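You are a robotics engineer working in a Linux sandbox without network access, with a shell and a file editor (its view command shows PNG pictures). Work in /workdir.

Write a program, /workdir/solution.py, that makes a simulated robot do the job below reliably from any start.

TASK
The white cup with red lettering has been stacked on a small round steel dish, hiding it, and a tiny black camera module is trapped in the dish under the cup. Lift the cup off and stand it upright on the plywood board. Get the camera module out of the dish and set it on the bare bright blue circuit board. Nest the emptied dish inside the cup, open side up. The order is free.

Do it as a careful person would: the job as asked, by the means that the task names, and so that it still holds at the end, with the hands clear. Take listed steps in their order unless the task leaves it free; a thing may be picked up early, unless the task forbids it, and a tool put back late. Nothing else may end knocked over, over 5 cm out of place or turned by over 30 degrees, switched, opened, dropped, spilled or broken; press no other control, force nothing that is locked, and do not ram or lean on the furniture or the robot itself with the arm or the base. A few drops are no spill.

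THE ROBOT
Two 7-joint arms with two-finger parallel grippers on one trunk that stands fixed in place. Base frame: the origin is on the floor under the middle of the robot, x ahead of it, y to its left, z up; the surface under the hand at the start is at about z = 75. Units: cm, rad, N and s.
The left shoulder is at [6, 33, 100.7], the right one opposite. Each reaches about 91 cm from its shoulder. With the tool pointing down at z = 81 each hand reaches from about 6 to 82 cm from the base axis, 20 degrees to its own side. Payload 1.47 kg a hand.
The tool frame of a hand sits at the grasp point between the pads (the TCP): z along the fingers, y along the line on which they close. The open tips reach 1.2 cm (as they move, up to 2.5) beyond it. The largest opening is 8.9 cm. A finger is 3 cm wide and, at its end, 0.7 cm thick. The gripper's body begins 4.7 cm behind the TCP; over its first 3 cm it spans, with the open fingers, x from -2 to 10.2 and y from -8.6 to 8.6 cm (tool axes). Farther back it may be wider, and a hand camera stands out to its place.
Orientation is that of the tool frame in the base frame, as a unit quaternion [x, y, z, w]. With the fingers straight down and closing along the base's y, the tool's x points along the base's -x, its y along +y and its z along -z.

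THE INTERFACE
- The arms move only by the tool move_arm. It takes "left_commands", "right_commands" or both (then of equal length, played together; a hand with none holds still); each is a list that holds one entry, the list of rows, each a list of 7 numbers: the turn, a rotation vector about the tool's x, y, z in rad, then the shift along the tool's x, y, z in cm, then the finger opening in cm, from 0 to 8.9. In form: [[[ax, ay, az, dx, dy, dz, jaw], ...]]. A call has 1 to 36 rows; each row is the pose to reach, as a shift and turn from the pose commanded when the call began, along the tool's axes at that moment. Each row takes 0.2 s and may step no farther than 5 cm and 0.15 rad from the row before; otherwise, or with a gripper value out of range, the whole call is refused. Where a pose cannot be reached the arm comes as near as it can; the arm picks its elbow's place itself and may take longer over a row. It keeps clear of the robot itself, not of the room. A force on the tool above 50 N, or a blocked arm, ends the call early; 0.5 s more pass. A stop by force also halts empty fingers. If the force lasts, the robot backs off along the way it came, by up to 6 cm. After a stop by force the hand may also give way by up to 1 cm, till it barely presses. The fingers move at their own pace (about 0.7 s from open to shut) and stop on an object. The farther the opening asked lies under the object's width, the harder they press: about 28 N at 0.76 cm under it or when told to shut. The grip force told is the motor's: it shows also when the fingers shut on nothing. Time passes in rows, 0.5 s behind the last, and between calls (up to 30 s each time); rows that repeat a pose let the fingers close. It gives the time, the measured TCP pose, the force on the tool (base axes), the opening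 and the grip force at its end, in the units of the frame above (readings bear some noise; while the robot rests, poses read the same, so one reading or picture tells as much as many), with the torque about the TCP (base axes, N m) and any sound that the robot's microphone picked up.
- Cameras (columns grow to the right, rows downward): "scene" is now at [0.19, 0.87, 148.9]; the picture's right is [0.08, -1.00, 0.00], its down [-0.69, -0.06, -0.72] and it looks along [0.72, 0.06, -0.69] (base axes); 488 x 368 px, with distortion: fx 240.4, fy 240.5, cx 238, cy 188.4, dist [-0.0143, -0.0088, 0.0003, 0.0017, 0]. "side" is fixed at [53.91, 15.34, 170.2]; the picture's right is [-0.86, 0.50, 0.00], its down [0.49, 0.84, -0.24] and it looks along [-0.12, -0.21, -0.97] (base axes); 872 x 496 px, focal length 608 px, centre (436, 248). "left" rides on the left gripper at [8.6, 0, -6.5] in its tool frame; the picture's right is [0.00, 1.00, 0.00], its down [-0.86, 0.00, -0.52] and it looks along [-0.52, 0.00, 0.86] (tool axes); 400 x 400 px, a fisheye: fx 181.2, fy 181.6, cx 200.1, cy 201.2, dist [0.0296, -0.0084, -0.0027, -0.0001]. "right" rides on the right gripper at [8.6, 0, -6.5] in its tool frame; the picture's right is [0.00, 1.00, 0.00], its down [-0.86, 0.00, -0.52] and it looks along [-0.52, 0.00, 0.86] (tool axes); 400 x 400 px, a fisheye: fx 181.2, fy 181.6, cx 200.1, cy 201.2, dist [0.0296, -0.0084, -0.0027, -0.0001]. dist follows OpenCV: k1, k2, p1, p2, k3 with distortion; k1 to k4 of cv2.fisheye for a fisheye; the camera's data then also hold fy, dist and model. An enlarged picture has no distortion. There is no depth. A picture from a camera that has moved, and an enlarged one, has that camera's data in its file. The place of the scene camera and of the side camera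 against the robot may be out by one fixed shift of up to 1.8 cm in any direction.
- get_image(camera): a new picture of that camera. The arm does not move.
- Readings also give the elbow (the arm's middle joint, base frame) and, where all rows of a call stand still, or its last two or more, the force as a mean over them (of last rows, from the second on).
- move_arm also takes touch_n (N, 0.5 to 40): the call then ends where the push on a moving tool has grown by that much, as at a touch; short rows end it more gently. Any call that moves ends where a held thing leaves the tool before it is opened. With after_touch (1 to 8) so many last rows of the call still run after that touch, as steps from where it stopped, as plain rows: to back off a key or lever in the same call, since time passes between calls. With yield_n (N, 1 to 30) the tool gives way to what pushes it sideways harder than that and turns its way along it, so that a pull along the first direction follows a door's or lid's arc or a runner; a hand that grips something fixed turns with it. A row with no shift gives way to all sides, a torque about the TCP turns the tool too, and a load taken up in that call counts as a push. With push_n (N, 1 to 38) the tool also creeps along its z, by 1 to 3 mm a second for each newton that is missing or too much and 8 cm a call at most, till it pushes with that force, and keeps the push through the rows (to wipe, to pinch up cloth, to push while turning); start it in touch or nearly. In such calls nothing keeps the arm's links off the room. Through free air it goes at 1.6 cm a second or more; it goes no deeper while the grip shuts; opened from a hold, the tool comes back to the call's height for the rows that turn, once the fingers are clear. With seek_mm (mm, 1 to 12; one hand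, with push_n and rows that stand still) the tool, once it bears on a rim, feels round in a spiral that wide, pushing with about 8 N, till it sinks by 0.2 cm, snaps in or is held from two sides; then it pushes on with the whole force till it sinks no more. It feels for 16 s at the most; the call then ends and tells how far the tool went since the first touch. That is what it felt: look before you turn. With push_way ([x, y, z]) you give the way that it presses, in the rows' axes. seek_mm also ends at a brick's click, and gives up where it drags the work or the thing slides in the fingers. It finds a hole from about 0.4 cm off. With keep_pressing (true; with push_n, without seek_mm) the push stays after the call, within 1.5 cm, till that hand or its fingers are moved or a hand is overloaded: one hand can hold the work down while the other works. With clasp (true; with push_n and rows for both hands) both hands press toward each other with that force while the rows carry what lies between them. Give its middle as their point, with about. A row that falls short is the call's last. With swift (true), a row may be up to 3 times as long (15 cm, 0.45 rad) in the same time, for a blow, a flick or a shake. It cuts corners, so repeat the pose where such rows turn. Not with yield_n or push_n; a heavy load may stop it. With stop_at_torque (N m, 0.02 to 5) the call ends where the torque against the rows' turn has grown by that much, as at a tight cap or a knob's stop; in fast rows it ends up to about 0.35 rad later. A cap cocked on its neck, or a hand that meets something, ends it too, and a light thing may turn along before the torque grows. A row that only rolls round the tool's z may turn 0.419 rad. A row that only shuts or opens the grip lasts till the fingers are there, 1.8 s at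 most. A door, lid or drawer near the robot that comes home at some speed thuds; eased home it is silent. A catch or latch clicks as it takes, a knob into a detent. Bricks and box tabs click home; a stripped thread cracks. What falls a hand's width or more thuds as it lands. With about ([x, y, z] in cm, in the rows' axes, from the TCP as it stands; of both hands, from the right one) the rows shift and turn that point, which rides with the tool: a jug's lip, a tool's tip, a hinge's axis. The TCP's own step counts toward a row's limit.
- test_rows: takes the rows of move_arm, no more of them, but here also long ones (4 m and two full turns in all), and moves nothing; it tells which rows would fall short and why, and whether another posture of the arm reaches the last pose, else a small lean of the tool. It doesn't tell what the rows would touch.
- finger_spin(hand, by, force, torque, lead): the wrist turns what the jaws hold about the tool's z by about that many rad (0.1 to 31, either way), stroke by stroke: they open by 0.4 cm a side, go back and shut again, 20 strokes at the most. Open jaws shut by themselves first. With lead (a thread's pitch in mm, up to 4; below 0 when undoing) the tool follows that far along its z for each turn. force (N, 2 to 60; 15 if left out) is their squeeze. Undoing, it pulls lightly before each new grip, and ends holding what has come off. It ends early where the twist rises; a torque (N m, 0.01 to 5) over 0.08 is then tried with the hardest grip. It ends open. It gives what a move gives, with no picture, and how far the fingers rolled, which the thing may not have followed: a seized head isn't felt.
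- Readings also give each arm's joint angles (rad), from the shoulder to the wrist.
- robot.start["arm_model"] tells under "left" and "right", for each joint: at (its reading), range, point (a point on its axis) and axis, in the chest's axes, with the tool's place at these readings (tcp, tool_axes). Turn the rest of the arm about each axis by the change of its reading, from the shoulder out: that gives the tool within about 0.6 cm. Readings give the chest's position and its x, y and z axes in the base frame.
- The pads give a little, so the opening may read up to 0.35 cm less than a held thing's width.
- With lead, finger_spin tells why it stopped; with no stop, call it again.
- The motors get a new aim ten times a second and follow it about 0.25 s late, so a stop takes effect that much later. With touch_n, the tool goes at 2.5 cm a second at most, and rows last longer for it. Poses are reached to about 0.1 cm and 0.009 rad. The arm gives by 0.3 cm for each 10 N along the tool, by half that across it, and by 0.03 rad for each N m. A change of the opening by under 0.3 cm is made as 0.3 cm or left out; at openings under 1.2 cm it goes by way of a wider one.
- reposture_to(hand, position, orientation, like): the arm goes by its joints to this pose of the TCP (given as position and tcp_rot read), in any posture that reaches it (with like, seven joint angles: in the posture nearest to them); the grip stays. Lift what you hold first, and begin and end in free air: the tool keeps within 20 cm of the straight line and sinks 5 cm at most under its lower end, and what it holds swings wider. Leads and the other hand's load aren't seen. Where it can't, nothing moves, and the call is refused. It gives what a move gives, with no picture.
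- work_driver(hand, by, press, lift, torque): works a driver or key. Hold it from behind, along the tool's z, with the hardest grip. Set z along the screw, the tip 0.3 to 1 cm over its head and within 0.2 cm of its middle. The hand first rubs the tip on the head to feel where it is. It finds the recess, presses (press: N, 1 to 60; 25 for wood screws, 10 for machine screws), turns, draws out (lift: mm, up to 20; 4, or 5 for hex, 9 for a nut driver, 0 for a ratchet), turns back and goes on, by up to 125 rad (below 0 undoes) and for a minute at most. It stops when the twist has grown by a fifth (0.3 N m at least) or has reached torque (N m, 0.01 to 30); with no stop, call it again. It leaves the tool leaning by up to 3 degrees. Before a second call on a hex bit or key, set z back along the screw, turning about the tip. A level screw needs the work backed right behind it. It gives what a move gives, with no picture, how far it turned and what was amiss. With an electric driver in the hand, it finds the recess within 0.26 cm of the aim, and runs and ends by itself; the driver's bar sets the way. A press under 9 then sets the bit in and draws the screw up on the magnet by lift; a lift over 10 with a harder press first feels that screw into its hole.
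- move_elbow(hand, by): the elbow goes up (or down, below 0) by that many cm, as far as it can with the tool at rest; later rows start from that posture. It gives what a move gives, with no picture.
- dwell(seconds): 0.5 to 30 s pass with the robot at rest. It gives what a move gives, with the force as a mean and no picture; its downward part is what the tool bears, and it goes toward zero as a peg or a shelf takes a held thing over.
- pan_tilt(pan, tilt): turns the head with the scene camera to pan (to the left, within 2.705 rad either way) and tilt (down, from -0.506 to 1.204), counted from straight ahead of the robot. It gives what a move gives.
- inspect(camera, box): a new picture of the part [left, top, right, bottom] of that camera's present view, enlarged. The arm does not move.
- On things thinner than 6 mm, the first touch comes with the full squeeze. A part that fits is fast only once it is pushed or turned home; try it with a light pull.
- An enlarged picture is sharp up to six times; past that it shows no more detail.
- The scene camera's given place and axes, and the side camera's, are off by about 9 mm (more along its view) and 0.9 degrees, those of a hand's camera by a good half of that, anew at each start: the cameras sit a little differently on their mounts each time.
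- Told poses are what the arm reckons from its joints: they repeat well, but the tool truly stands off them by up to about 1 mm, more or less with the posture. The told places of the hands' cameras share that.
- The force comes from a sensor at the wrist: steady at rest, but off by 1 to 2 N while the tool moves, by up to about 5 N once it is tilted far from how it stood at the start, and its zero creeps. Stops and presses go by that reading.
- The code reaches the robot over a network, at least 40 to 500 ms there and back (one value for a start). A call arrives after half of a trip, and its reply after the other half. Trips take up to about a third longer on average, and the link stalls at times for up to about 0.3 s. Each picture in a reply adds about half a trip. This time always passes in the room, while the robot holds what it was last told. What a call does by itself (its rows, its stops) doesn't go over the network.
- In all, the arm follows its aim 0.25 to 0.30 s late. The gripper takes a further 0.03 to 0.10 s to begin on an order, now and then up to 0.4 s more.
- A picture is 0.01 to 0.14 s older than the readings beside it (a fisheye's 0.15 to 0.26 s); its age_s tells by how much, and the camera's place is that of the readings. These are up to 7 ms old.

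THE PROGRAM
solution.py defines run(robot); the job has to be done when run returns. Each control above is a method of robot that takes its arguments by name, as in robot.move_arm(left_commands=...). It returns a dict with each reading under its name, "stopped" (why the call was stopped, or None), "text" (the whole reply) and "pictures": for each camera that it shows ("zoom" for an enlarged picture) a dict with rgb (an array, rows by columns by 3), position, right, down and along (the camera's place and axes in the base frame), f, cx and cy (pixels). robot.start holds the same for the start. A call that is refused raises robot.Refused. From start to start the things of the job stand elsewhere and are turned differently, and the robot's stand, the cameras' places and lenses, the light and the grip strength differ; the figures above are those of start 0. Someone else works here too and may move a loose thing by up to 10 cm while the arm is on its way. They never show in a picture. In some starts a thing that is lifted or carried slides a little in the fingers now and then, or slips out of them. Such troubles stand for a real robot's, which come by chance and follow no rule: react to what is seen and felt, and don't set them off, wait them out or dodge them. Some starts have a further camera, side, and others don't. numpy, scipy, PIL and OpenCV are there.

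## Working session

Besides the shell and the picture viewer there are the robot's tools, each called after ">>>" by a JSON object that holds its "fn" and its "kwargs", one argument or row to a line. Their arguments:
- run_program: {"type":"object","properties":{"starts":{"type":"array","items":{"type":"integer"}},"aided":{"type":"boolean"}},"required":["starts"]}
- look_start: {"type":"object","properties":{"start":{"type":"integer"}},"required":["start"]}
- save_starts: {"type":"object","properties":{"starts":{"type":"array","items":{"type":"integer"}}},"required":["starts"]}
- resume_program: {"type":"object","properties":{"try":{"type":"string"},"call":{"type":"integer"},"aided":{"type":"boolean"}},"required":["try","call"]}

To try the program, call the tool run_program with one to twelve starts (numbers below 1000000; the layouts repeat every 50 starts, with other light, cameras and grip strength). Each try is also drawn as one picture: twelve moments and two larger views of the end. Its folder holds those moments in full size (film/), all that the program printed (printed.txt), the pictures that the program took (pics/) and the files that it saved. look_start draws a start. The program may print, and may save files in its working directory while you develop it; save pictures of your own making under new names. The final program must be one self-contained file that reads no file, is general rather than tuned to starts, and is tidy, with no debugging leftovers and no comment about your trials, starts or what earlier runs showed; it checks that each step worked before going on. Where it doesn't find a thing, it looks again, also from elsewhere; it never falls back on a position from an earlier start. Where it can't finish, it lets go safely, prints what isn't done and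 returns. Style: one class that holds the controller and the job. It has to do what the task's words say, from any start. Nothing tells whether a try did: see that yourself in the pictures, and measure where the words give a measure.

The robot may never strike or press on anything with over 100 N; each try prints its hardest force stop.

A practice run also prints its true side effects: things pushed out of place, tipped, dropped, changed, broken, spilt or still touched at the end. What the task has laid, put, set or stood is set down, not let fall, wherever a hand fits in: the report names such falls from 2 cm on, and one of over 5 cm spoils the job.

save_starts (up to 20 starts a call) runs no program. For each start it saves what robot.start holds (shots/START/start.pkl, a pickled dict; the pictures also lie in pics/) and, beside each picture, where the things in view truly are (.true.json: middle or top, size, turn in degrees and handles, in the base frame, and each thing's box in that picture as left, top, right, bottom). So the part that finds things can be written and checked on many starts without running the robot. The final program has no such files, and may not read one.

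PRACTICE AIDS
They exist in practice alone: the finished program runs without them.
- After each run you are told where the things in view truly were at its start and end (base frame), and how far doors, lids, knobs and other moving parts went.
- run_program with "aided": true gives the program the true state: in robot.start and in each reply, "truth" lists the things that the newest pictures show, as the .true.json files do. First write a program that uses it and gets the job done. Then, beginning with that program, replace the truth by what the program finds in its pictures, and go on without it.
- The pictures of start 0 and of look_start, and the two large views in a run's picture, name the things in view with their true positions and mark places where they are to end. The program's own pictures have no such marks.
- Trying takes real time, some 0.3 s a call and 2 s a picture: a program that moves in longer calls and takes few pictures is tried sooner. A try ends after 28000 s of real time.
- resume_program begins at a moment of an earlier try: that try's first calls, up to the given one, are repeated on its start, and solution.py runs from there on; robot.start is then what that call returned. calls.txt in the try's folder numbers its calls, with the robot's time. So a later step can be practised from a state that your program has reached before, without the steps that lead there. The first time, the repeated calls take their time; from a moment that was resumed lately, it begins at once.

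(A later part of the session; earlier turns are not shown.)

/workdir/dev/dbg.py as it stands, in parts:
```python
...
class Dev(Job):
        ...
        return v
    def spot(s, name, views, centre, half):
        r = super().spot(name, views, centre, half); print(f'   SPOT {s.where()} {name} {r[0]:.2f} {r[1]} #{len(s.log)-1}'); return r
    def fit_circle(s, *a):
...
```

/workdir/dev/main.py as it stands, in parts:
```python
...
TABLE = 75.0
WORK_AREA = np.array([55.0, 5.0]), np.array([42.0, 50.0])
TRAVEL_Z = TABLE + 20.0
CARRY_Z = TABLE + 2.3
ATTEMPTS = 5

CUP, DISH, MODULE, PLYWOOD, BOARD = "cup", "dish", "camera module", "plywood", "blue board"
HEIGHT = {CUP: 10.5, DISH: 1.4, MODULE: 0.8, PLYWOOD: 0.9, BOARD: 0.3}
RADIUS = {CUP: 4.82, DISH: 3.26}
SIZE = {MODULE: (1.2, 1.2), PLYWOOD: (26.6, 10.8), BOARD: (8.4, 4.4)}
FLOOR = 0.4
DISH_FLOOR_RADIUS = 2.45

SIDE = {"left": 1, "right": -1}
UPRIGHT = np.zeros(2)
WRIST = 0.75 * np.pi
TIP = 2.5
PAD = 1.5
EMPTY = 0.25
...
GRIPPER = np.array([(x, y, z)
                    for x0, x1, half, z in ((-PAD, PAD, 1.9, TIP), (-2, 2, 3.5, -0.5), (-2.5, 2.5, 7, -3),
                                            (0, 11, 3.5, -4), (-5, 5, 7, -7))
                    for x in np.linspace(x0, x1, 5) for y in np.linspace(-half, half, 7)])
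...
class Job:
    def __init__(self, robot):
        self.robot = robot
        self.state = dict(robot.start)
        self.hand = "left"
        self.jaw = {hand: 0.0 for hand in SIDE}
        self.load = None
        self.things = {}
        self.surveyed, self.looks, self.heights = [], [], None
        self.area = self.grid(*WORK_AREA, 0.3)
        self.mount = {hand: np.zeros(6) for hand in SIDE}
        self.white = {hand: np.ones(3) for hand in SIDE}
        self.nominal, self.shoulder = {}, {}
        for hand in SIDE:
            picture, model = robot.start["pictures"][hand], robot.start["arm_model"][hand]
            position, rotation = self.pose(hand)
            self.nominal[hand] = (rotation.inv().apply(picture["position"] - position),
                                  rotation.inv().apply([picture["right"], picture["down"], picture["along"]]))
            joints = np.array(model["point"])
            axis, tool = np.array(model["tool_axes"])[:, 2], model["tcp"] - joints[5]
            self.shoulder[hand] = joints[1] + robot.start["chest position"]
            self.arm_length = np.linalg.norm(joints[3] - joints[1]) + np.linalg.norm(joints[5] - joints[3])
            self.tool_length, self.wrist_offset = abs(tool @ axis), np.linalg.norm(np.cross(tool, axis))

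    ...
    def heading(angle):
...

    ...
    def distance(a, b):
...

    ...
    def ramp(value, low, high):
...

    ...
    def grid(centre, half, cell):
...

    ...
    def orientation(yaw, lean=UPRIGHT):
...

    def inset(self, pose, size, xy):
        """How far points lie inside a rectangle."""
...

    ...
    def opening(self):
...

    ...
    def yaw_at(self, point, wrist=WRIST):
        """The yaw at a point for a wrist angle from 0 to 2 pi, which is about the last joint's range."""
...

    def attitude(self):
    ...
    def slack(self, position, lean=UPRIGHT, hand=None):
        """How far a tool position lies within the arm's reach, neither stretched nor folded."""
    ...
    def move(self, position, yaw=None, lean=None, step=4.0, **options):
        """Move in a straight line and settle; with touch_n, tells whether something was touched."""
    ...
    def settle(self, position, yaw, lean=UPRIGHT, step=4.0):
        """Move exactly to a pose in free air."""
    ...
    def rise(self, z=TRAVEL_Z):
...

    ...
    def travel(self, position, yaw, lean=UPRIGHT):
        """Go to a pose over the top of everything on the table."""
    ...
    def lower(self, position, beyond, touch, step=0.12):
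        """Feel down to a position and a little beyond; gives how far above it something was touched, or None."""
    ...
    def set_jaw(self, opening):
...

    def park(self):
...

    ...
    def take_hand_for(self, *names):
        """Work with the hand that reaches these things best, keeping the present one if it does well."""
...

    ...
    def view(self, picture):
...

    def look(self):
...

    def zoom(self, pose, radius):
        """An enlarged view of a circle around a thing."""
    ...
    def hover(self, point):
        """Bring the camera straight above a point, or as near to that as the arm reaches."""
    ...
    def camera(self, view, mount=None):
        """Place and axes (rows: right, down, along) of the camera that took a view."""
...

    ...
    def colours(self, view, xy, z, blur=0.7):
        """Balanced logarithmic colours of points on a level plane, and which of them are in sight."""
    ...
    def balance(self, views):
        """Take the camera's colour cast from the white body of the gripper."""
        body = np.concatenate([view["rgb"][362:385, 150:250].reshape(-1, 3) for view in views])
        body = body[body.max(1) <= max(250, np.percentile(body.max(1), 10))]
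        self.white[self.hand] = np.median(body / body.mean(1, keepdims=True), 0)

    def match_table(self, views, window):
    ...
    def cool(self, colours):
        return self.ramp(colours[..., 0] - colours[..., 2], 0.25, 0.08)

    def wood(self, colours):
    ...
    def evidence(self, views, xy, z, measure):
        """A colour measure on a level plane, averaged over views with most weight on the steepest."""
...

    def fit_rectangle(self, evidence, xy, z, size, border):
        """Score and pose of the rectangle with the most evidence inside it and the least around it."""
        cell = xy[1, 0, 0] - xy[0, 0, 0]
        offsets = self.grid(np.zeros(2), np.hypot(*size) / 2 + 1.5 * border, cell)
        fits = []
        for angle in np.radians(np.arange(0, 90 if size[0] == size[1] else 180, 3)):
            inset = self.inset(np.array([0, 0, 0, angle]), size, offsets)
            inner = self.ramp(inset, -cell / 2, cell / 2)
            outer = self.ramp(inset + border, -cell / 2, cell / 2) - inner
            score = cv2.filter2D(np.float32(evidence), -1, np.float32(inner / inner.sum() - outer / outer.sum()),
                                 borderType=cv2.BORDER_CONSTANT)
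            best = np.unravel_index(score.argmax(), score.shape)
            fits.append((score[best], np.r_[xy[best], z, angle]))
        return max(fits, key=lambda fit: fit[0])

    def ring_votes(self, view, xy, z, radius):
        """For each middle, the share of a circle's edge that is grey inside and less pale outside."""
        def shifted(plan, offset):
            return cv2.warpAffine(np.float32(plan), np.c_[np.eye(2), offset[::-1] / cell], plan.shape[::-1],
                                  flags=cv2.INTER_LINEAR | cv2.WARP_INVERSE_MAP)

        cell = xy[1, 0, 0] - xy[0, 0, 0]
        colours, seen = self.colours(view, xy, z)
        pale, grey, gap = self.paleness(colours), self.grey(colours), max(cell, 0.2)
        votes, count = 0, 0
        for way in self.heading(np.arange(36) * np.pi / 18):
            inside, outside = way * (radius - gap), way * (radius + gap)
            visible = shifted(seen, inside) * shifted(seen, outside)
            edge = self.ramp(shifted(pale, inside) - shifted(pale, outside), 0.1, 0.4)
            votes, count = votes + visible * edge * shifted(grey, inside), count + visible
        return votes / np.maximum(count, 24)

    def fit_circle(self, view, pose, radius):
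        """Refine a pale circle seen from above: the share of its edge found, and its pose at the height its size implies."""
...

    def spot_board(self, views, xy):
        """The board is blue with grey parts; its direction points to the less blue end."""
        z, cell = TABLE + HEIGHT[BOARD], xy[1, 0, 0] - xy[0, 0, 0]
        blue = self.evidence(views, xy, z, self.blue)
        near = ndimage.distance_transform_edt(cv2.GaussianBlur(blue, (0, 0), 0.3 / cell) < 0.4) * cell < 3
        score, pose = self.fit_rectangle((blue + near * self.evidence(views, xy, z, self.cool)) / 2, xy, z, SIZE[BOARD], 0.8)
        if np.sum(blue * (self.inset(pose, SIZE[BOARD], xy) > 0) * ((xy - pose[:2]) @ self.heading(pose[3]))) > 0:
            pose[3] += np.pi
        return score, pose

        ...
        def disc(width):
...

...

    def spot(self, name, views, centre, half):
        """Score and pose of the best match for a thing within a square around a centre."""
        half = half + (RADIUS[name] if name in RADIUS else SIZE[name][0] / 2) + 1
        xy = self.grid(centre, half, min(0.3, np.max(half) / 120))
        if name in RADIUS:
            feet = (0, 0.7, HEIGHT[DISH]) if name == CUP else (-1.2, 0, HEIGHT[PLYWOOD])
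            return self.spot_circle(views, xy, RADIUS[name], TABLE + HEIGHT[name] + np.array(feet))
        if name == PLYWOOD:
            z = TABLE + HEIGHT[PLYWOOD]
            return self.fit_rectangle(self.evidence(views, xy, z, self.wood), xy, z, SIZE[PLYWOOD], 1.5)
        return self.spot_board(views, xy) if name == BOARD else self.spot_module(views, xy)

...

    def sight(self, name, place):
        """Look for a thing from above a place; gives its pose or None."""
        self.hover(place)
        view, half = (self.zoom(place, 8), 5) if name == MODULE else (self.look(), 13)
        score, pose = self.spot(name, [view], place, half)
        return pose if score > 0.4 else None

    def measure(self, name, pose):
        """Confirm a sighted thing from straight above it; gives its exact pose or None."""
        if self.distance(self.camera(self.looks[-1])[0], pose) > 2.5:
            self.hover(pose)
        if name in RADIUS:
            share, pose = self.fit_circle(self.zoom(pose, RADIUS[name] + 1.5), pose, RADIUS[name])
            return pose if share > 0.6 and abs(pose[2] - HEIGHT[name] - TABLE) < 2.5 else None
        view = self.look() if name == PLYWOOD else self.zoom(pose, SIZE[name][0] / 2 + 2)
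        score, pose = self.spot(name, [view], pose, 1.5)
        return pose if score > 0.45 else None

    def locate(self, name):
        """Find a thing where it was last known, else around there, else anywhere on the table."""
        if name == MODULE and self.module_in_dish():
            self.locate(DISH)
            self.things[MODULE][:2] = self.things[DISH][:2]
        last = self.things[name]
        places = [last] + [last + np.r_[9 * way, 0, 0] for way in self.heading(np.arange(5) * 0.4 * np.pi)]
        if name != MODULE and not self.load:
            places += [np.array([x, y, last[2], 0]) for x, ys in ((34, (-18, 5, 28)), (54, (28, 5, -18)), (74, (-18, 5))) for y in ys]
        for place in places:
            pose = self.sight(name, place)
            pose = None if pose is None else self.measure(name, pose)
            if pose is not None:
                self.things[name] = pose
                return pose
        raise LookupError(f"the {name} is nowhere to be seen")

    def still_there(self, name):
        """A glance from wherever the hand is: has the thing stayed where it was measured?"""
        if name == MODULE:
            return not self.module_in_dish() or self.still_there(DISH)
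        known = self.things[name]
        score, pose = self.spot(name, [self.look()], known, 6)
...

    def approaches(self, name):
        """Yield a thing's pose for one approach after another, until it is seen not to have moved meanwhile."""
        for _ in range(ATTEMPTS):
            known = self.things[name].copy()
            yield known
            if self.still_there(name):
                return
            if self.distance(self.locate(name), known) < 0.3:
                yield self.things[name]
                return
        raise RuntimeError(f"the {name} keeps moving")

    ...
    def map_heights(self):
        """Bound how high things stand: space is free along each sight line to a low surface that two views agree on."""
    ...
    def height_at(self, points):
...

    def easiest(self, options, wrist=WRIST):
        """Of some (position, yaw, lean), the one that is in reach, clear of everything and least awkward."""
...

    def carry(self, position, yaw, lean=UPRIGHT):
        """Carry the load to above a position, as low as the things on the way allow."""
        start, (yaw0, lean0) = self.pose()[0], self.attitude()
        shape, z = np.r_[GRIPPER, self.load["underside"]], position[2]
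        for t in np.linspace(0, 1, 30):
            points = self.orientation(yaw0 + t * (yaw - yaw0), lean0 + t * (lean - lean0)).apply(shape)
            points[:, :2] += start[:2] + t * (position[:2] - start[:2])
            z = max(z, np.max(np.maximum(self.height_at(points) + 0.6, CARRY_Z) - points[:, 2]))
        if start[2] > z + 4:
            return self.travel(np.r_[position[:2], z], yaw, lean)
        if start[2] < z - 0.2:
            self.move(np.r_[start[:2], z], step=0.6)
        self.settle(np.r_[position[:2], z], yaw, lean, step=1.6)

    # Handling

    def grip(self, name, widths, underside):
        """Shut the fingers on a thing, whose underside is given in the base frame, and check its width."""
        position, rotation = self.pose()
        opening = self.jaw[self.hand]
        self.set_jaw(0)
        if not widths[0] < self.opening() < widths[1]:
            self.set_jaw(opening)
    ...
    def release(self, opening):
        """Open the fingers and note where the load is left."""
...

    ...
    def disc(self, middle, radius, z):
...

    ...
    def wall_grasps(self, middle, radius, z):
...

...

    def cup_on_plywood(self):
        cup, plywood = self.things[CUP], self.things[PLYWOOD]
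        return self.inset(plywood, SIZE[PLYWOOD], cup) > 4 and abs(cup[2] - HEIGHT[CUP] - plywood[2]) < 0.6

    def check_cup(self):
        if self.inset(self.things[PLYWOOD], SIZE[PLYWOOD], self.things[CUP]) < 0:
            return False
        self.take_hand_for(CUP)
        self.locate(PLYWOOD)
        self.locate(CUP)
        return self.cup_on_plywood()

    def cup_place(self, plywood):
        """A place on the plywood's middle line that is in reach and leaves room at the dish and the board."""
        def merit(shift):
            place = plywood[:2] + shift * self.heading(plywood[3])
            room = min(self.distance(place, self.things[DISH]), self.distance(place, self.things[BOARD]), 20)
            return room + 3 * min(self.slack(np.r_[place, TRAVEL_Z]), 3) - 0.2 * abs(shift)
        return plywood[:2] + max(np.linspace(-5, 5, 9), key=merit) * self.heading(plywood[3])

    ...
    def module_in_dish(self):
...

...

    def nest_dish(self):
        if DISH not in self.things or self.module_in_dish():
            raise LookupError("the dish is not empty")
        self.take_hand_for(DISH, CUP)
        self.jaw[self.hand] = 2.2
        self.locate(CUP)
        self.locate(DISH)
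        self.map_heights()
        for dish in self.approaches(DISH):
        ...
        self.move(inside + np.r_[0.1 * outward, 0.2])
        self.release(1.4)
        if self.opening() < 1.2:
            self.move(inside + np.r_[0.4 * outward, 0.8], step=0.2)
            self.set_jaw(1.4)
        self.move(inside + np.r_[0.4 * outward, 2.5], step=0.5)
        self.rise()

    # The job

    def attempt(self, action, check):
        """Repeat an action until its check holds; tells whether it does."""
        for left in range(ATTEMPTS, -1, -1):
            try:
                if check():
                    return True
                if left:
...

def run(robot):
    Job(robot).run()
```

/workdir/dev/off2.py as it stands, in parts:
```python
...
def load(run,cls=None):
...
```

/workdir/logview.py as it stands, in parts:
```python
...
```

View /workdir/view/a.png

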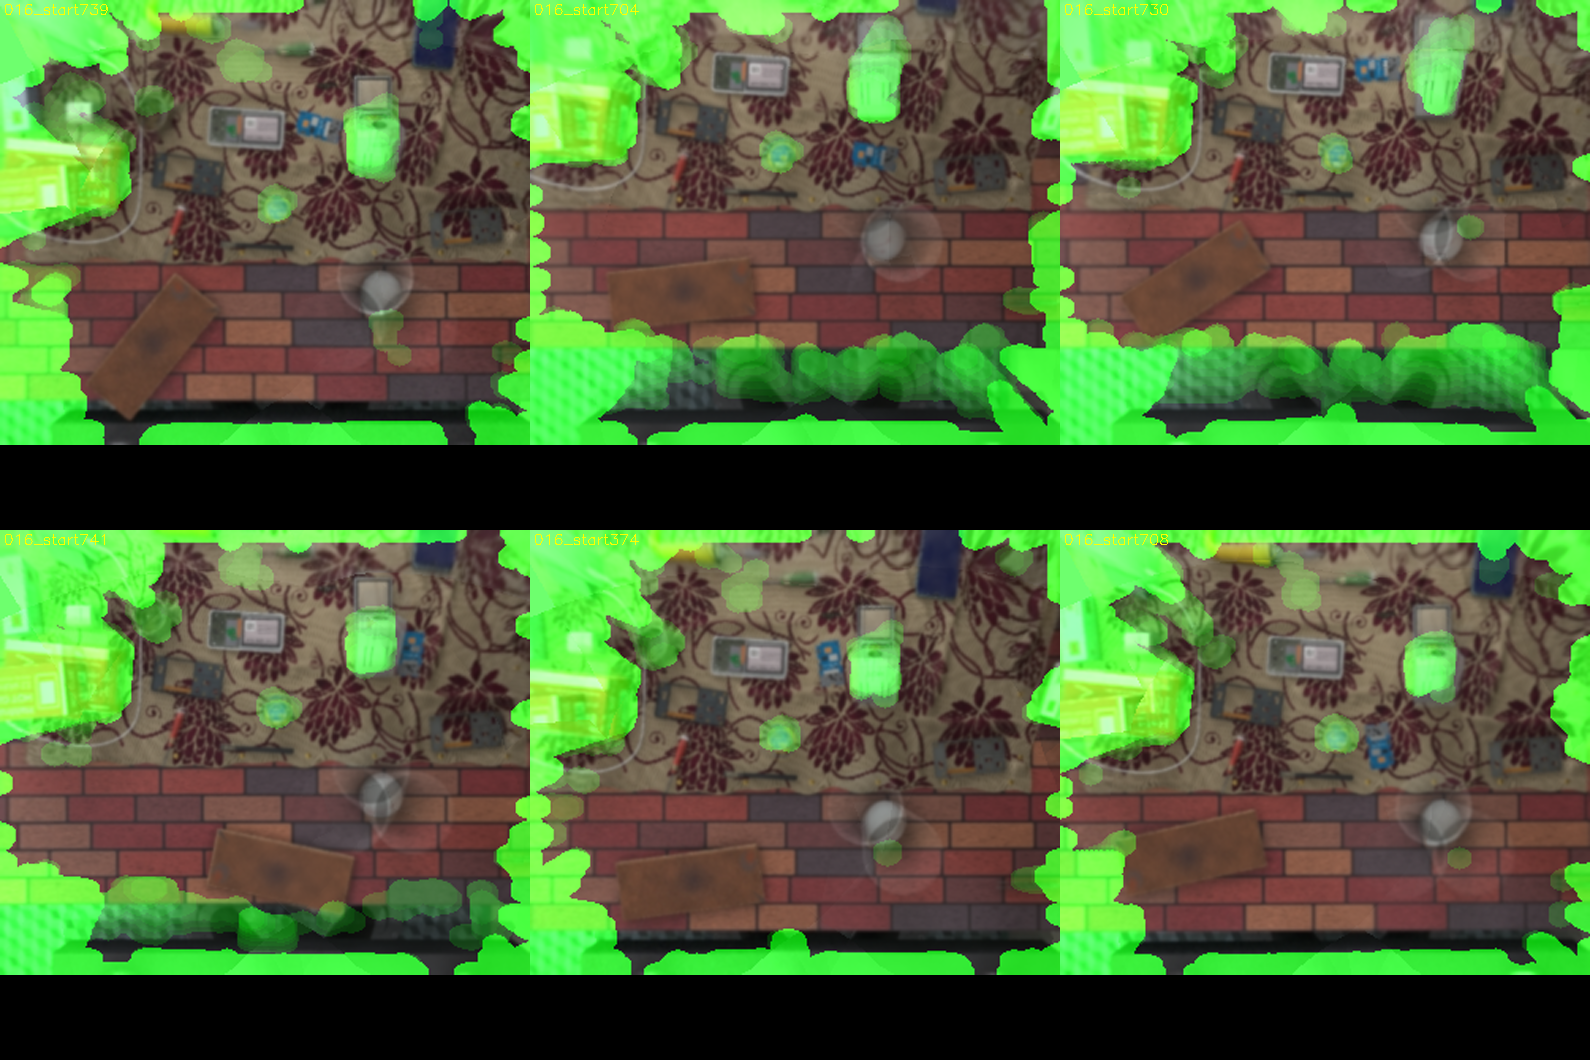

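```bash
cd /workdir; cp dev/main.py dev/main_v1.py; python3 - <<'E'
p='dev/main.py'; s=open(p).read()
s=s.replace('''        body = np.concatenate([view["rgb"][362:385, 150:250].reshape(-1, 3) for view in views])
        body = body[body.max(1) <= max(250, np.percentile(body.max(1), 10))]
        self.white[self.hand] = np.median(body / body.mean(1, keepdims=True), 0)
''','''        strip = np.concatenate([view["rgb"][-40:, 160:240].reshape(-1, 3) for view in views])
        body = strip[(strip.max(1) > 0.6 * np.percentile(strip.max(1), 95)) & (strip.max(1) < 250)]
        if len(body) > 200:
            self.white[self.hand] = np.median(body / body.mean(1, keepdims=True), 0)
''')
s=s.replace('''        return self.ramp(colours[..., 0] - colours[..., 2], 0.25, 0.08)
''','''        return self.ramp(colours[..., 0] - colours[..., 1:].min(-1), 0.2, 0.08)
''')
open(p,'w').write(s)
E
cat > t10.py <<'E'
import sys; sys.path.insert(0,'dev')
from off2 import *
import main_v1
for r in sorted(glob.glob('/workdir/runs/01[56]_*')):
    s,V=load(r); o,_=load(r,main_v1.Job); w={h:x.copy() for h,x in s.white.items()}
    for h in SIDE:
        s.hand=h; vs=[v for v in V if v['hand']==h and v['tag'].startswith('survey')][:4]
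        s.white[h]=np.ones(3)
        if vs: s.balance(vs)
    print(r[-8:],[(w[h],s.white[h]) for h in SIDE])
    if not V[-1]['things']: continue
    B=V[-1]['things'][BOARD]; out=[]
    a,b=s.spot(BOARD,s.surveyed,*WORK_AREA),o.spot(BOARD,s.surveyed,*WORK_AREA); out.append('S %.2f/%.2f %.1f'%(a[0],b[0],s.distance(a[1],B)))
    for v in V:
        if ('module' in v['tag']) and 'locate/locate' not in v['tag'] and s.distance(s.camera(v)[0],B)<12 and len(out)<6 and 'still_there/still' not in v['tag']:
            a,b=s.spot(BOARD,[v],B,5),o.spot(BOARD,[v],B,5); out.append('%s %.2f/%.2f %.1f'%(v['tag'].split('/')[-2][:5],a[0],b[0],s.distance(a[1],B)))
    print('    ',out)
E
python3 t10.py
```

```text
start154 [(array([1.04, 0.99, 0.97], dtype=float32), array([1.04, 0.99, 0.97], dtype=float32)), (array([1.05, 0.99, 0.96], dtype=float32), array([1.05, 0.99, 0.97], dtype=float32))]
     ['S 0.55/0.53 0.3', 'sight 0.61/0.59 0.1', 'measu 0.64/0.64 0.1', 'still 0.45/0.45 0.3', 'sight 0.59/0.57 0.0', 'measu 0.63/0.62 0.1']
start102 [(array([1.  , 0.99, 1.01], dtype=float32), array([1.  , 0.99, 1.01], dtype=float32)), (array([1.04, 0.99, 0.96], dtype=float32), array([1.04, 0.99, 0.96], dtype=float32))]
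     ['S 0.56/0.55 0.1', 'sight 0.64/0.63 0.0', 'measu 0.64/0.63 0.1', 'sight 0.25/0.25 2.7', 'measu 0.00/0.00 14.4', 'still 0.42/0.42 0.3']
start374 [(array([1.04, 0.98, 0.98], dtype=float32), array([1.04, 0.98, 0.98], dtype=float32)), (array([1.06, 0.99, 0.95], dtype=float32), array([1.06, 0.99, 0.95], dtype=float32))]
     ['S 0.55/0.54 0.2', 'sight 0.60/0.58 0.1', 'measu 0.64/0.64 0.0', 'still 0.08/0.09 2.1', 'sight 0.60/0.58 0.1', 'measu 0.65/0.64 0.1']
start704 [(array([1.03, 0.99, 0.98], dtype=float32), array([1.03, 0.99, 0.98], dtype=float32)), (array([1.08, 0.98, 0.94], dtype=float32), array([1.07, 0.98, 0.95], dtype=float32))]
     ['S 0.54/0.53 0.3', 'sight 0.61/0.59 0.3', 'measu 0.64/0.64 0.3', 'still 0.50/0.50 0.4', 'sight 0.59/0.57 0.1', 'measu 0.62/0.62 0.0']
start708 [(array([1.02, 0.99, 0.99], dtype=float32), array([1.02, 0.99, 0.99], dtype=float32)), (array([1.01, 0.99, 1.  ], dtype=float32), array([1.01, 0.99, 1.  ], dtype=float32))]
     ['S 0.56/0.53 0.2', 'sight 0.62/0.59 0.0', 'measu 0.65/0.64 0.0', 'still 0.32/0.32 0.5', 'sight 0.60/0.57 0.1', 'measu 0.64/0.63 0.0']
start710 [(array([1.02, 0.99, 0.99], dtype=float32), array([1.02, 0.99, 0.99], dtype=float32)), (array([1., 1., 1.], dtype=float32), array([1.  , 1.  , 1.01], dtype=float32))]
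     ['S 0.49/0.43 0.2', 'sight 0.57/0.48 0.1', 'measu 0.55/0.45 0.1', 'still 0.43/0.39 0.4', 'sight 0.56/0.48 0.1', 'measu 0.55/0.45 0.0']
start720 [(array([1.02, 0.99, 0.99], dtype=float32), array([1.02, 0.99, 0.99], dtype=float32)), (array([nan, nan, nan], dtype=float32), array([0.98, 0.99, 1.02], dtype=float32))]
start730 [(array([1.02, 1.  , 0.99], dtype=float32), array([1.02, 1.  , 0.99], dtype=float32)), (array([1.01, 0.99, 0.99], dtype=float32), array([1.01, 0.99, 0.99], dtype=float32))]
     ['S 0.53/0.51 0.5', 'sight 0.58/0.57 0.4', 'measu 0.64/0.64 0.1', 'still 0.09/0.09 6.6', 'sight 0.58/0.57 0.3', 'measu 0.64/0.64 0.1']
start733 [(array([1.03, 0.99, 0.98], dtype=float32), array([1.03, 0.99, 0.98], dtype=float32)), (array([1.  , 0.99, 1.  ], dtype=float32), array([1.  , 0.99, 1.01], dtype=float32))]
     ['S 0.53/0.49 0.5', 'sight 0.61/0.57 0.3', 'measu 0.60/0.58 0.2', 'sight 0.33/0.33 0.3', 'measu 0.00/0.00 6.9', 'still 0.41/0.37 0.3']
start734 [(array([nan, nan, nan], dtype=float32), array([1.01, 1.  , 0.99], dtype=float32)), (array([1., 1., 1.]), array([1., 1., 1.]))]
start739 [(array([1.02, 0.99, 1.  ], dtype=float32), array([1.02, 0.98, 1.  ], dtype=float32)), (array([1.01, 0.99, 1.  ], dtype=float32), array([1.01, 0.99, 1.  ], dtype=float32))]
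     ['S 0.55/0.54 0.4', 'sight 0.60/0.59 0.1', 'measu 0.65/0.64 0.0', 'still 0.12/0.12 3.2', 'sight 0.60/0.59 0.1', 'measu 0.64/0.64 0.0']
start741 [(array([1.02, 0.99, 0.99], dtype=float32), array([1.01, 0.99, 1.  ], dtype=float32)), (array([1.04, 0.99, 0.97], dtype=float32), array([1.04, 0.99, 0.97], dtype=float32))]
     ['S 0.44/0.44 0.4', 'sight 0.58/0.57 0.2', 'measu 0.62/0.62 0.1', 'still 0.57/0.57 0.1', 'sight 0.57/0.56 0.1', 'measu 0.61/0.60 0.0']
start747 [(array([nan, nan, nan], dtype=float32), array([1.01, 1.  , 0.99], dtype=float32)), (array([1., 1., 1.]), array([1., 1., 1.]))]
```

```bash
cd /workdir; python3 - <<'E'
import pickle,numpy as np
d=pickle.load(open('shots/0/start.pkl','rb'))
for h in ('left','right'): print(h,np.round(d['arm_model'][h]['range'],2).tolist())
print(np.round(d['arm_model']['left']['point'],1).tolist(), d['arm_model']['left']['tcp'])
E
sed -n 94,101p runs/016_start102/calls.txt | cut -c1-160; ls runs/016_start102/film; python3 - <<'E'
import cv2,glob
f=sorted(glob.glob('/workdir/runs/016_start739/film/*'))
im=cv2.imread(f[5]); print(im.shape); cv2.imwrite('/workdir/view/a.png',im)
E
```

```text
left [[-3.05, 3.05], [-2.02, 2.06], [-3.05, 3.05], [-0.05, 3.16], [-3.05, 3.05], [-1.66, 3.11], [-3.05, 3.05]]
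right [[-3.05, 3.05], [-2.02, 2.06], [-3.05, 3.05], [-0.05, 3.16], [-3.05, 3.05], [-1.66, 3.11], [-3.05, 3.05]]
[[6.0, 33.0, 0.0], [6.0, 33.0, 0.0], [0.6, 43.7, 26.7], [4.4, 40.7, 28.7], [30.2, 20.2, 40.8], [30.2, 20.2, 40.8], [36.0, 15.3, 31.1]] [36.03, 15.29, 16.11]
94 157.4 s move_arm
95 161.5 s move_arm
96 163.6 s move_arm
97 164.7 s move_arm
98 166.0 s move_arm
99 168.5 s move_arm
100 168.6 s get_image
101 169.0 s inspect
00_0s.png
01_25s.png
02_55s.png
03_74s.png
04_96s.png
05_120s.png
06_153s.png
07_193s.png
08_244s.png
09_290s.png
10_360s.png
11_442s.png
(400, 640, 3)
```

View /workdir/view/a.png

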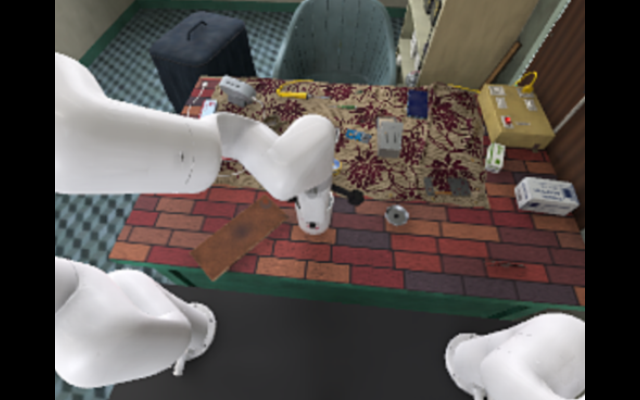

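```bash
cd /workdir; cat > t11.py <<'E'
import sys; sys.path.insert(0,'dev')
from off2 import *
def at(s,ev,xy,pose,size,border):
    ins=s.inset(pose,size,xy); return ev[ins>0].mean()-ev[(ins<0)&(ins>-border)].mean()
for r in sorted(glob.glob('/workdir/runs/01[56]_*')):
    s,V=load(r)
    if not V[-1]['things']: continue
    P=[v for v in V if v['tag']=='stand_cup/approaches/still_there/look'][0]['things'][PLYWOOD]
    seen=set()
    for i,v in enumerate(V):
        if (v['tag']=='stand_cup/approaches/still_there/look' and v['opening']<1 or v['tag']=='check_cup/locate/sight/look') and v['tag'] not in seen:
            seen.add(v['tag'])
            xy=s.grid(P,20,0.17); ev=s.evidence([v],xy,75.9,s.wood)
            best=s.fit_rectangle(ev,xy,75.9,SIZE[PLYWOOD],1.5)
            o=[at(s,ev,xy,P+np.r_[d*s.heading(P[3]+a),0,0],SIZE[PLYWOOD],1.5) for a,d in ((0,0),(1.57,1.5),(1.57,-1.5),(1.57,3),(1.57,-3),(0,5),(0,-5),(0,9),(0,-9))]
            print(r[-3:],v['tag'][:9],'best %.2f d=%.1f'%(best[0],s.distance(best[1],P)),np.array(o)-best[0])
E
python3 t11.py
```

```text
154 stand_cup best 0.46 d=0.2 [-0.   -0.38 -0.21 -0.41 -0.3  -0.32 -0.02 -0.36  0.03]
154 check_cup best 0.77 d=0.0 [ 0.   -0.36 -0.28 -0.49 -0.38 -0.37 -0.51 -0.45 -0.46]
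102 stand_cup best 0.60 d=0.3 [-0.01 -0.46 -0.23 -0.5  -0.38 -0.32 -0.09 -0.41 -0.06]
102 check_cup best 0.76 d=0.2 [-0.01 -0.38 -0.21 -0.37 -0.34 -0.34 -0.55 -0.4  -0.63]
374 stand_cup best 0.67 d=2.7 [-0.08 -0.41 -0.33 -0.5  -0.41 -0.15 -0.55 -0.23 -0.66]
374 check_cup best 0.71 d=0.2 [-0.   -0.37 -0.18 -0.45 -0.32 -0.45 -0.43 -0.33 -0.45]
704 stand_cup best 0.46 d=4.0 [-0.02 -0.4  -0.2  -0.4  -0.29 -0.35 -0.02 -0.39  0.03]
704 check_cup best 0.74 d=0.2 [-0.01 -0.41 -0.23 -0.49 -0.35 -0.34 -0.53 -0.4  -0.48]
708 stand_cup best 0.71 d=0.2 [-0.   -0.39 -0.28 -0.5  -0.37 -0.5  -0.12 -0.58 -0.14]
708 check_cup best 0.90 d=0.0 [ 0.   -0.29 -0.27 -0.43 -0.37 -0.58 -0.55 -0.66 -0.54]
710 stand_cup best 0.57 d=0.2 [-0.01 -0.25 -0.38 -0.34 -0.39 -0.39 -0.17 -0.54 -0.16]
710 check_cup best 0.56 d=1.0 [-0.07 -0.22 -0.25 -0.3  -0.28 -0.28 -0.1  -0.44 -0.03]
730 stand_cup best 0.58 d=0.0 [ 0.   -0.3  -0.28 -0.37 -0.35 -0.38 -0.08 -0.49 -0.17]
730 check_cup best 0.85 d=0.2 [-0.   -0.31 -0.23 -0.38 -0.35 -0.48 -0.62 -0.61 -0.58]
733 stand_cup best 0.31 d=3.6 [-0.12 -0.18 -0.28 -0.27 -0.2  -0.11 -0.24 -0.13 -0.26]
733 check_cup best 0.66 d=0.0 [ 0.   -0.38 -0.28 -0.5  -0.34 -0.43 -0.2  -0.55 -0.28]
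739 stand_cup best 0.60 d=0.2 [-0.   -0.26 -0.4  -0.44 -0.41 -0.34 -0.1  -0.46 -0.27]
739 check_cup best 0.77 d=0.2 [-0.   -0.31 -0.17 -0.46 -0.32 -0.43 -0.45 -0.49 -0.56]
741 stand_cup best 0.62 d=0.2 [-0.   -0.14 -0.35 -0.25 -0.39 -0.31 -0.41 -0.45 -0.44]
741 check_cup best 0.66 d=1.8 [-0.03 -0.27 -0.16 -0.36 -0.15 -0.64 -0.42 -0.54 -0.47]
```

```bash
cd /workdir; python3 - <<'E'
p='dev/main.py'; s=open(p).read()
def rep(a,b):
    global s
    assert s.count(a)==1,(s.count(a),a)
    s=s.replace(a,b)
def between(a,b,new):
    global s
    i=s.index(a); j=s.index(b,i); s=s[:i]+new+s[j:]

rep('''DISH_FLOOR_RADIUS = 2.45
''','''DISH_FLOOR_RADIUS, DISH_BASE_RADIUS = 2.55, 2.8
''')
rep('''(0, 11, 3.5, -4), (-5, 5, 7, -7))''','''(0, 11, 3.5, -4), (-4, 4, 7, -7), (-5, 5, 5, -13), (-6, 6, 6, -20))''')
rep('''        self.things = {}
''','''        self.things = {}
        self.dish_upturned = False
''')

between('''    def fit_rectangle(''','''    def ring_votes(''','''    def fit_rectangle(self, evidence, xy, z, size, border, known=None):
        """Score and pose of the rectangle with the most evidence inside it and the least around it.

        A known pose is kept unless another one fits clearly better.
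        """
        def kernel(pose, points):
            inset = self.inset(pose, size, points)
            inner = self.ramp(inset, -cell / 2, cell / 2)
            outer = self.ramp(inset + border, -cell / 2, cell / 2) - inner
            return np.float32(inner / inner.sum() - outer / outer.sum())

        cell = xy[1, 0, 0] - xy[0, 0, 0]
        offsets = self.grid(np.zeros(2), np.hypot(*size) / 2 + 1.5 * border, cell)
        fits = [] if known is None else [(np.sum(evidence * kernel(known, xy)) + 0.13, known)]
        for angle in np.radians(np.arange(0, 90 if size[0] == size[1] else 180, 3)):
            score = cv2.filter2D(np.float32(evidence), -1, kernel(np.r_[0, 0, 0, angle], offsets), borderType=cv2.BORDER_CONSTANT)
            best = np.unravel_index(score.argmax(), score.shape)
            fits.append((score[best], np.r_[xy[best], z, angle]))
        return max(fits, key=lambda fit: fit[0])

''')
rep('''    def spot_board(self, views, xy):''','''    def spot_board(self, views, xy, known):''')
rep('''        score, pose = self.fit_rectangle((blue + near * self.evidence(views, xy, z, self.cool)) / 2, xy, z, SIZE[BOARD], 0.8)
        if np.sum(blue * (self.inset(pose, SIZE[BOARD], xy) > 0) * ((xy - pose[:2]) @ self.heading(pose[3]))) > 0:
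            pose[3] += np.pi
''','''        evidence = (blue + near * self.evidence(views, xy, z, self.cool)) / 2
        score, pose = self.fit_rectangle(evidence, xy, z, SIZE[BOARD], 0.8, known)
        lengthwise = (xy - pose[:2]) @ self.heading(pose[3])
        if pose is not known and np.sum(blue * lengthwise * (self.inset(pose, SIZE[BOARD], xy) > 0)) > 0:
            pose[3] += np.pi
''')
rep('''    def spot(self, name, views, centre, half):''','''    def spot(self, name, views, centre, half, known=None):''')
rep('''xy, z, SIZE[PLYWOOD], 1.5)
        return self.spot_board(views, xy) if''','''xy, z, SIZE[PLYWOOD], 1.5, known)
        return self.spot_board(views, xy, known) if''')

between('''    def sight(''','''    def approaches(''','''    def sight(self, name, place):
        """Look for a thing from above a place; gives its pose or None."""
        self.hover(place)
        view, half = (self.zoom(place, 8), 5) if name == MODULE else (self.look(), 13)
        score, pose = self.spot(name, [view], place, half)
        return pose if score > 0.36 else None

    def measure(self, name, pose):
        """Confirm a sighted thing from straight above it; gives its exact pose or None."""
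        if self.distance(self.camera(self.looks[-1])[0], pose) > 2.5:
            self.hover(pose)
        if name in RADIUS:
            view = self.zoom(pose, RADIUS[name] + 1.5)
            share, exact = self.fit_circle(view, pose, RADIUS[name])
            if name == DISH:
                # Upside down, the dish shows only its narrower base.
                self.dish_upturned = exact[2] < TABLE
                if self.dish_upturned:
                    share, exact = self.fit_circle(view, np.r_[pose[:2], TABLE + HEIGHT[DISH], 0], DISH_BASE_RADIUS)
            return exact if share > 0.6 and -1 < exact[2] - HEIGHT[name] - TABLE < 2.5 else None
        view = self.look() if name == PLYWOOD else self.zoom(pose, SIZE[name][0] / 2 + 2)
        score, pose = self.spot(name, [view], pose, 1.5)
        return pose if score > 0.42 else None

    def locate(self, name):
        """Find a thing where it was last known, else around there, else anywhere on the table."""
        if name == MODULE and self.module_in_dish():
            self.locate(DISH)
            self.things[MODULE][:2] = self.things[DISH][:2]
        last = self.things[name]
        around = [np.zeros(2), *(9 * self.heading(np.arange(5) * 0.4 * np.pi))]
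        if name == MODULE:
            around += list(17 * self.heading(np.arange(10) * 0.2 * np.pi))
        elif not self.load:
            around += [[x, y] - last[:2] for x, ys in ((34, (-18, 5, 28)), (54, (28, 5, -18)), (74, (-18, 5))) for y in ys]
        for shift in around:
            place = last + np.r_[shift, 0, 0]
            if np.all(np.abs(place[:2] - WORK_AREA[0]) < WORK_AREA[1] - 5):
                pose = self.sight(name, place)
                pose = None if pose is None else self.measure(name, pose)
                if pose is not None:
                    self.things[name] = pose
                    return pose
        raise LookupError(f"the {name} is nowhere to be seen")

    def still_there(self, name):
        """A glance from wherever the hand is: has the thing stayed where it was measured?"""
        if name == MODULE:
            return not self.module_in_dish() or self.still_there(DISH)
        known = self.things[name]
        score, pose = self.spot(name, [self.look()], known, 6, known)
        return score > 0.25 and abs(np.sin(pose[3] - known[3])) < 0.12 and self.distance(pose, known) < 0.8

''')

between('''    def carry(''','''    # Handling''','''    def passing_height(self, start, end):
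        """The least height at which the hand and its load get over everything between two (position, yaw, lean)."""
        shape, z = np.r_[GRIPPER, self.load["underside"]], end[0][2]
        for t in np.linspace(0, 1, 4 + int(self.distance(start[0], end[0]) / 1.5 + 4 * abs(end[1] - start[1]))):
            position, yaw, lean = (a + t * (b - a) for a, b in zip(start, end))
            points = self.orientation(yaw, lean).apply(shape) + [*position[:2], 0]
            z = max(z, np.max(np.maximum(self.height_at(points) + 0.6, CARRY_Z) - points[:, 2]))
        return z

    def carry(self, position, yaw, lean=UPRIGHT):
        """Carry the load to above a position as low as can be, going round what is tall."""
        def legs(route):
            return [(self.distance(a[0], b[0]), self.passing_height(a, b), b) for a, b in zip(route, route[1:])]

        start, goal = (self.pose()[0], *self.attitude()), (position, yaw, lean)
        corners = [position + np.r_[far * way, 0] for far in (10, 18) for way in self.heading(np.arange(12) * np.pi / 6)]
        routes = [legs([start, goal])]
        routes += [legs([start, (corner, yaw, lean), goal]) for corner in corners if self.slack(corner, lean) > 1]
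        for _, z, (end, yaw, lean) in min(routes, key=lambda route: sum((way + 3) * (z - CARRY_Z) for way, z, _ in route)):
            here = self.pose()[0]
            if abs(here[2] - z) > 0.3:
                self.move(np.r_[here[:2], z], step=0.6 if z > here[2] and here[2] < TABLE + 6 else 1.5)
            self.move(np.r_[end[:2], z], yaw, lean, step=1.6)
        self.settle(np.r_[position[:2], min(z, position[2] + 1.5)], yaw, lean, step=1.2)

''')

between('''    def cup_on_plywood(''','''    def cup_place(''','''    def check_cup(self):
        if self.inset(self.things[PLYWOOD], SIZE[PLYWOOD], self.things[CUP]) < 0:
            return False
        self.take_hand_for(CUP)
        cup = self.locate(CUP)
        plywood = self.things[PLYWOOD] if self.still_there(PLYWOOD) else self.locate(PLYWOOD)
        return self.inset(plywood, SIZE[PLYWOOD], cup) > 3.5 and abs(cup[2] - HEIGHT[CUP] - plywood[2]) < 0.8

''')
rep('''            return room + 3 * min(self.slack(np.r_[place, TRAVEL_Z]), 3) - 0.2 * abs(shift)
        return plywood[:2] + max(np.linspace(-5, 5, 9), key=merit) * self.heading(plywood[3])''','''            return room + 3 * min(self.slack(np.r_[place, TRAVEL_Z]), 3) - 0.7 * abs(shift)
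        return plywood[:2] + max(np.linspace(-5, 5, 9), key=merit) * self.heading(plywood[3])''')
rep('''room = min(self.distance(place, self.things[DISH]), self.distance(place, self.things[BOARD]), 20)''','''room = min(self.distance(place, self.things[DISH]), self.distance(place, self.things[BOARD]), 16)''')

between('''    def nest_dish(''','''    # The job''','''    def turn_dish_over(self):
        """Take the dish across its rim, stand it on its edge a little past upright and let it tip onto its base."""
        def option(yaw, tilt, height):
            lean = -tilt * self.heading(yaw)
            return np.r_[dish[:2], dish[2] - HEIGHT[DISH] + height] - self.orientation(yaw, lean).apply(corner), yaw, lean

        corner, dish = np.array([0.2 - PAD, 0, WIDE_TIP]), self.things[DISH]
        self.jaw[self.hand] = 7.6
        yaws = [self.yaw_at(dish, np.pi + side * turn) for side in (-1, 1) for turn in (1.1, 1.3, 1.5, 1.7, 1.9)]
        grasp, yaw, lean = self.easiest([option(yaw, 1.05, 0.2) for yaw in yaws], np.pi)
        self.travel(grasp + [0, 0, 2.2], yaw, lean)
        self.lower(grasp, 0.8, 2)
        self.grip(DISH, (5.4, 7), self.disc(dish, RADIUS[DISH], dish[2] - HEIGHT[DISH]))
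        for tilt, height in ((1.05, 2.5), (0.5, 4), (0, 4.5), (-0.55, 4.5)):
            self.move(*option(yaw, tilt, height), step=0.8)
        self.lower(option(yaw, -0.55, RADIUS[DISH])[0], 1, 2)
        self.release(8)
        self.move(self.pose()[0] + [0, 0, 6], step=1)
        self.travel(np.r_[dish[:2], TRAVEL_Z], yaw)

    def nest_dish(self):
        if DISH not in self.things or self.module_in_dish():
            raise LookupError("the dish is not empty")
        self.take_hand_for(DISH, CUP)
        self.jaw[self.hand] = 2.2
        self.locate(CUP)
        if self.distance(self.locate(DISH), self.things[CUP]) < RADIUS[CUP]:
            raise LookupError("the dish lies amiss in the cup, out of the fingers' reach")
        self.map_heights()
        if self.dish_upturned:
            return self.turn_dish_over()
        for dish in self.approaches(DISH):
            grasp, yaw, _ = self.easiest(self.wall_grasps(dish, 2.7, dish[2] - HEIGHT[DISH] + FLOOR + TIP))
            self.travel(grasp + [0, 0, 2.2], yaw)
        self.lower(grasp, 0.8, 2)
        self.move(self.pose()[0] + [0, 0, 0.05])
        self.grip(DISH, (0.4, 1.4), self.disc(dish, RADIUS[DISH], dish[2] - 3.4))
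        cup = self.things[CUP]
        way = self.distance(grasp, cup)
        if way > 20:
            beside = cup[:2] + (grasp[:2] - cup[:2]) * 15 / way
            self.carry(np.r_[beside, grasp[2] + 3], self.yaw_at(cup))
        else:
            self.move(grasp + [0, 0, 3], step=0.6)
        for cup in self.approaches(CUP):
            # The pinched dish hangs aslant; this pose lets it deepest into the cup with the fingers free to open.
            position, yaw, _ = min(self.wall_grasps(cup, 1.3, cup[2] - 3.3), key=lambda pose: abs(pose[1] - self.yaw_at(cup)))
            outward = self.outward(yaw)
            self.rise(cup[2] + 6)
            self.settle(np.r_[position[:2], cup[2] + 6], yaw, -0.09 * outward, step=2)
        height = self.lower(position + [0, 0, 0.2], 1.0, 1.2, step=0.1)
        if height is None or height > 2.5:
            raise RuntimeError("the dish did not go into the cup")
        inside = self.pose()[0]
        self.move(inside + np.r_[0.1 * outward, 0.2])
        self.release(1.4)
        if self.opening() < 1.2:
            self.move(inside + np.r_[0.4 * outward, 0.8], step=0.2)
            self.set_jaw(1.4)
        self.move(inside + np.r_[0.4 * outward, 2.5], step=0.5)
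        self.rise()

''')
rep('''TIP = 2.5
''','''TIP, WIDE_TIP = 2.5, 1.9
''')
rep('ATTEMPTS = 5','ATTEMPTS = 8')
open(p,'w').write(s)

p='dev/dbg.py'; s=open(p).read()
rep('''    def spot(s, name, views, centre, half):
        r = super().spot(name, views, centre, half);''','''    def spot(s, name, *a):
        r = super().spot(name, *a);''')
rep('''def run(robot):
    s = Dev(robot)
    try: s.run()
''','''def make(robot): return Dev(robot)
def job(s): s.run()
def run(robot):
    s = make(robot)
    try: job(s)
''')
open(p,'w').write(s)
E
cat > dev/res.py <<'E'

class Proxy:
    def __init__(s, robot, start): s._r = robot; s.start = start
    def __getattr__(s, k): return getattr(s._r, k)
def resumed(robot, run, index, hand):
    d = pickle.load(open(f'/workdir/runs/{run}/log.pkl', 'rb')); start = pickle.load(open('/workdir/shots/0/start.pkl', 'rb'))
    for h in SIDE: start['pictures'][h] = [e for e in d['log'] if e['hand'] == h][0]['pic']
    s = Dev(Proxy(robot, start)); s.nominal, s.mount, s.white = d['nominal'], d['mount'], d['white']
    for e in d['log'][:8]:
        s.hand = h = e['hand']; s.state = {h + '_position': e['pose'][0], h + '_tcp_rot': e['pose'][1], h + '_opening': e['opening']}
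        s.surveyed.append(Job.view(s, e['pic']))
    s.state = dict(robot.start); s.hand = hand; s.things = {k: x.copy() for k, x in d['log'][index]['things'].items()}
    s.jaw = {h: float(max(0, round(s.state[h + '_opening'], 1))) for h in SIDE}
    return s
E
cat > dev/x1.py <<'E'
def make(robot): return resumed(robot, '016_start102', 36, 'left')
def job(s):
    print(s.attempt(s.nest_dish, s.check_dish)); s.park()
E
cat dev/main.py dev/dbg.py dev/res.py dev/x1.py > solution.py; python3 -c "import solution"
```

```text
(no output)
```

>>> {"fn": "resume_program", "kwargs": {
  "try": "016_start102",
  "call": 98,
  "aided": true
}}

```text
start 102: the program ran to its end; ended at 256 s after 54 calls; force stops 0; side effects: none; picture: runs/017_start102/film.png
truly, at the start (base frame, cm): white tool cup middle [46.8, -12.0, 81.7], turned 90.0 degrees; plywood work board middle [38.8, 28.7, 75.4], turned 81.0 degrees; blue main board middle [50.8, -22.9, 75.1], turned -2.0 degrees; black board brush middle [55.5, 11.5, 75.8], turned 87.0 degrees
truly, at the end (base frame, cm): white tool cup middle [38.6, 28.5, 81.2], turned 132.0 degrees; plywood work board middle [38.8, 28.7, 75.4], turned 81.0 degrees; camera module middle [50.8, -22.4, 75.5], turned 103.0 degrees; blue main board middle [50.8, -22.8, 75.1], turned -2.0 degrees; steel parts dish middle [38.1, 28.3, 77.0], turned -76.0 degrees; steel tweezers middle [34.7, -39.0, 75.4], turned 90.0 degrees; tweezers leg middle [35.3, -40.0, 75.4], turned to -0.0 degrees (shut 0.0, open 5.0); white adaptor box middle [56.5, -55.0, 78.0], turned 86.0 degrees
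truly, parts that move: tweezers leg turns from 0 (shut) to 5 (open) degrees: -0 at the start, -0 to -0 on the way, -0 at the end; red main switch turns from -12 (shut) to 12 (open) degrees: 12 at the start, 12 to 12 on the way, 12 at the end
2 job/nest_dish l [37.77, 28.01, 83.27] q=0.6,-0.5,-0.7 F=[-0.5, -0.4, -0.3] op=0.69 
      truth steel parts dish [39.5, 29.3, 79.8] -> [38.1, 28.3, 77.0] 0 -76.0
46 t=246.6 job/nest_dish/release/set_jaw l [37.77, 28.0, 83.27] q=0.6,-0.5,-0.7 F=[-0.4, -0.1, 0.1] op=1.41 
47 t=248.7 job/nest_dish l [37.99, 28.16, 85.57] q=0.6,-0.5,-0.7 F=[-0.4, 0.3, -0.3] op=1.41 
48 t=250.3 job/nest_dish/rise l [38.04, 28.15, 95.0] q=0.6,-0.4,-0.6 F=[-0.2, 0.0, 0.3] op=1.41 
49 t=252.1 job/check_dish/locate/sight/hover/travel l [33.25, 35.69, 94.99] q=0.4,-0.5,-0.7 F=[-0.4, -0.2, -0.1] op=1.41 
   SPOT job/check_dish/locate/sight cup 1.00 [38.56 28.61 86.2   0.  ] #10
   CIRCLE job/check_dish/locate/measure 1.00 [38.48 28.6  86.36  0.  ] #11
   CIRCLE job/check_dish 1.00 [37.93 28.35 76.59  0.  ] #12
True
53 t=255.0 job/park/travel l [34.11, 41.91, 112.0] q=0.3,-0.4,-0.5 F=[-0.3, 0.1, 0.0] op=1.41 
54 t=256.3 job/park/travel/settle l [34.09, 42.01, 112.0] q=0.3,-0.4,-0.5 F=[-0.3, 0.1, -0.2] op=1.41
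```

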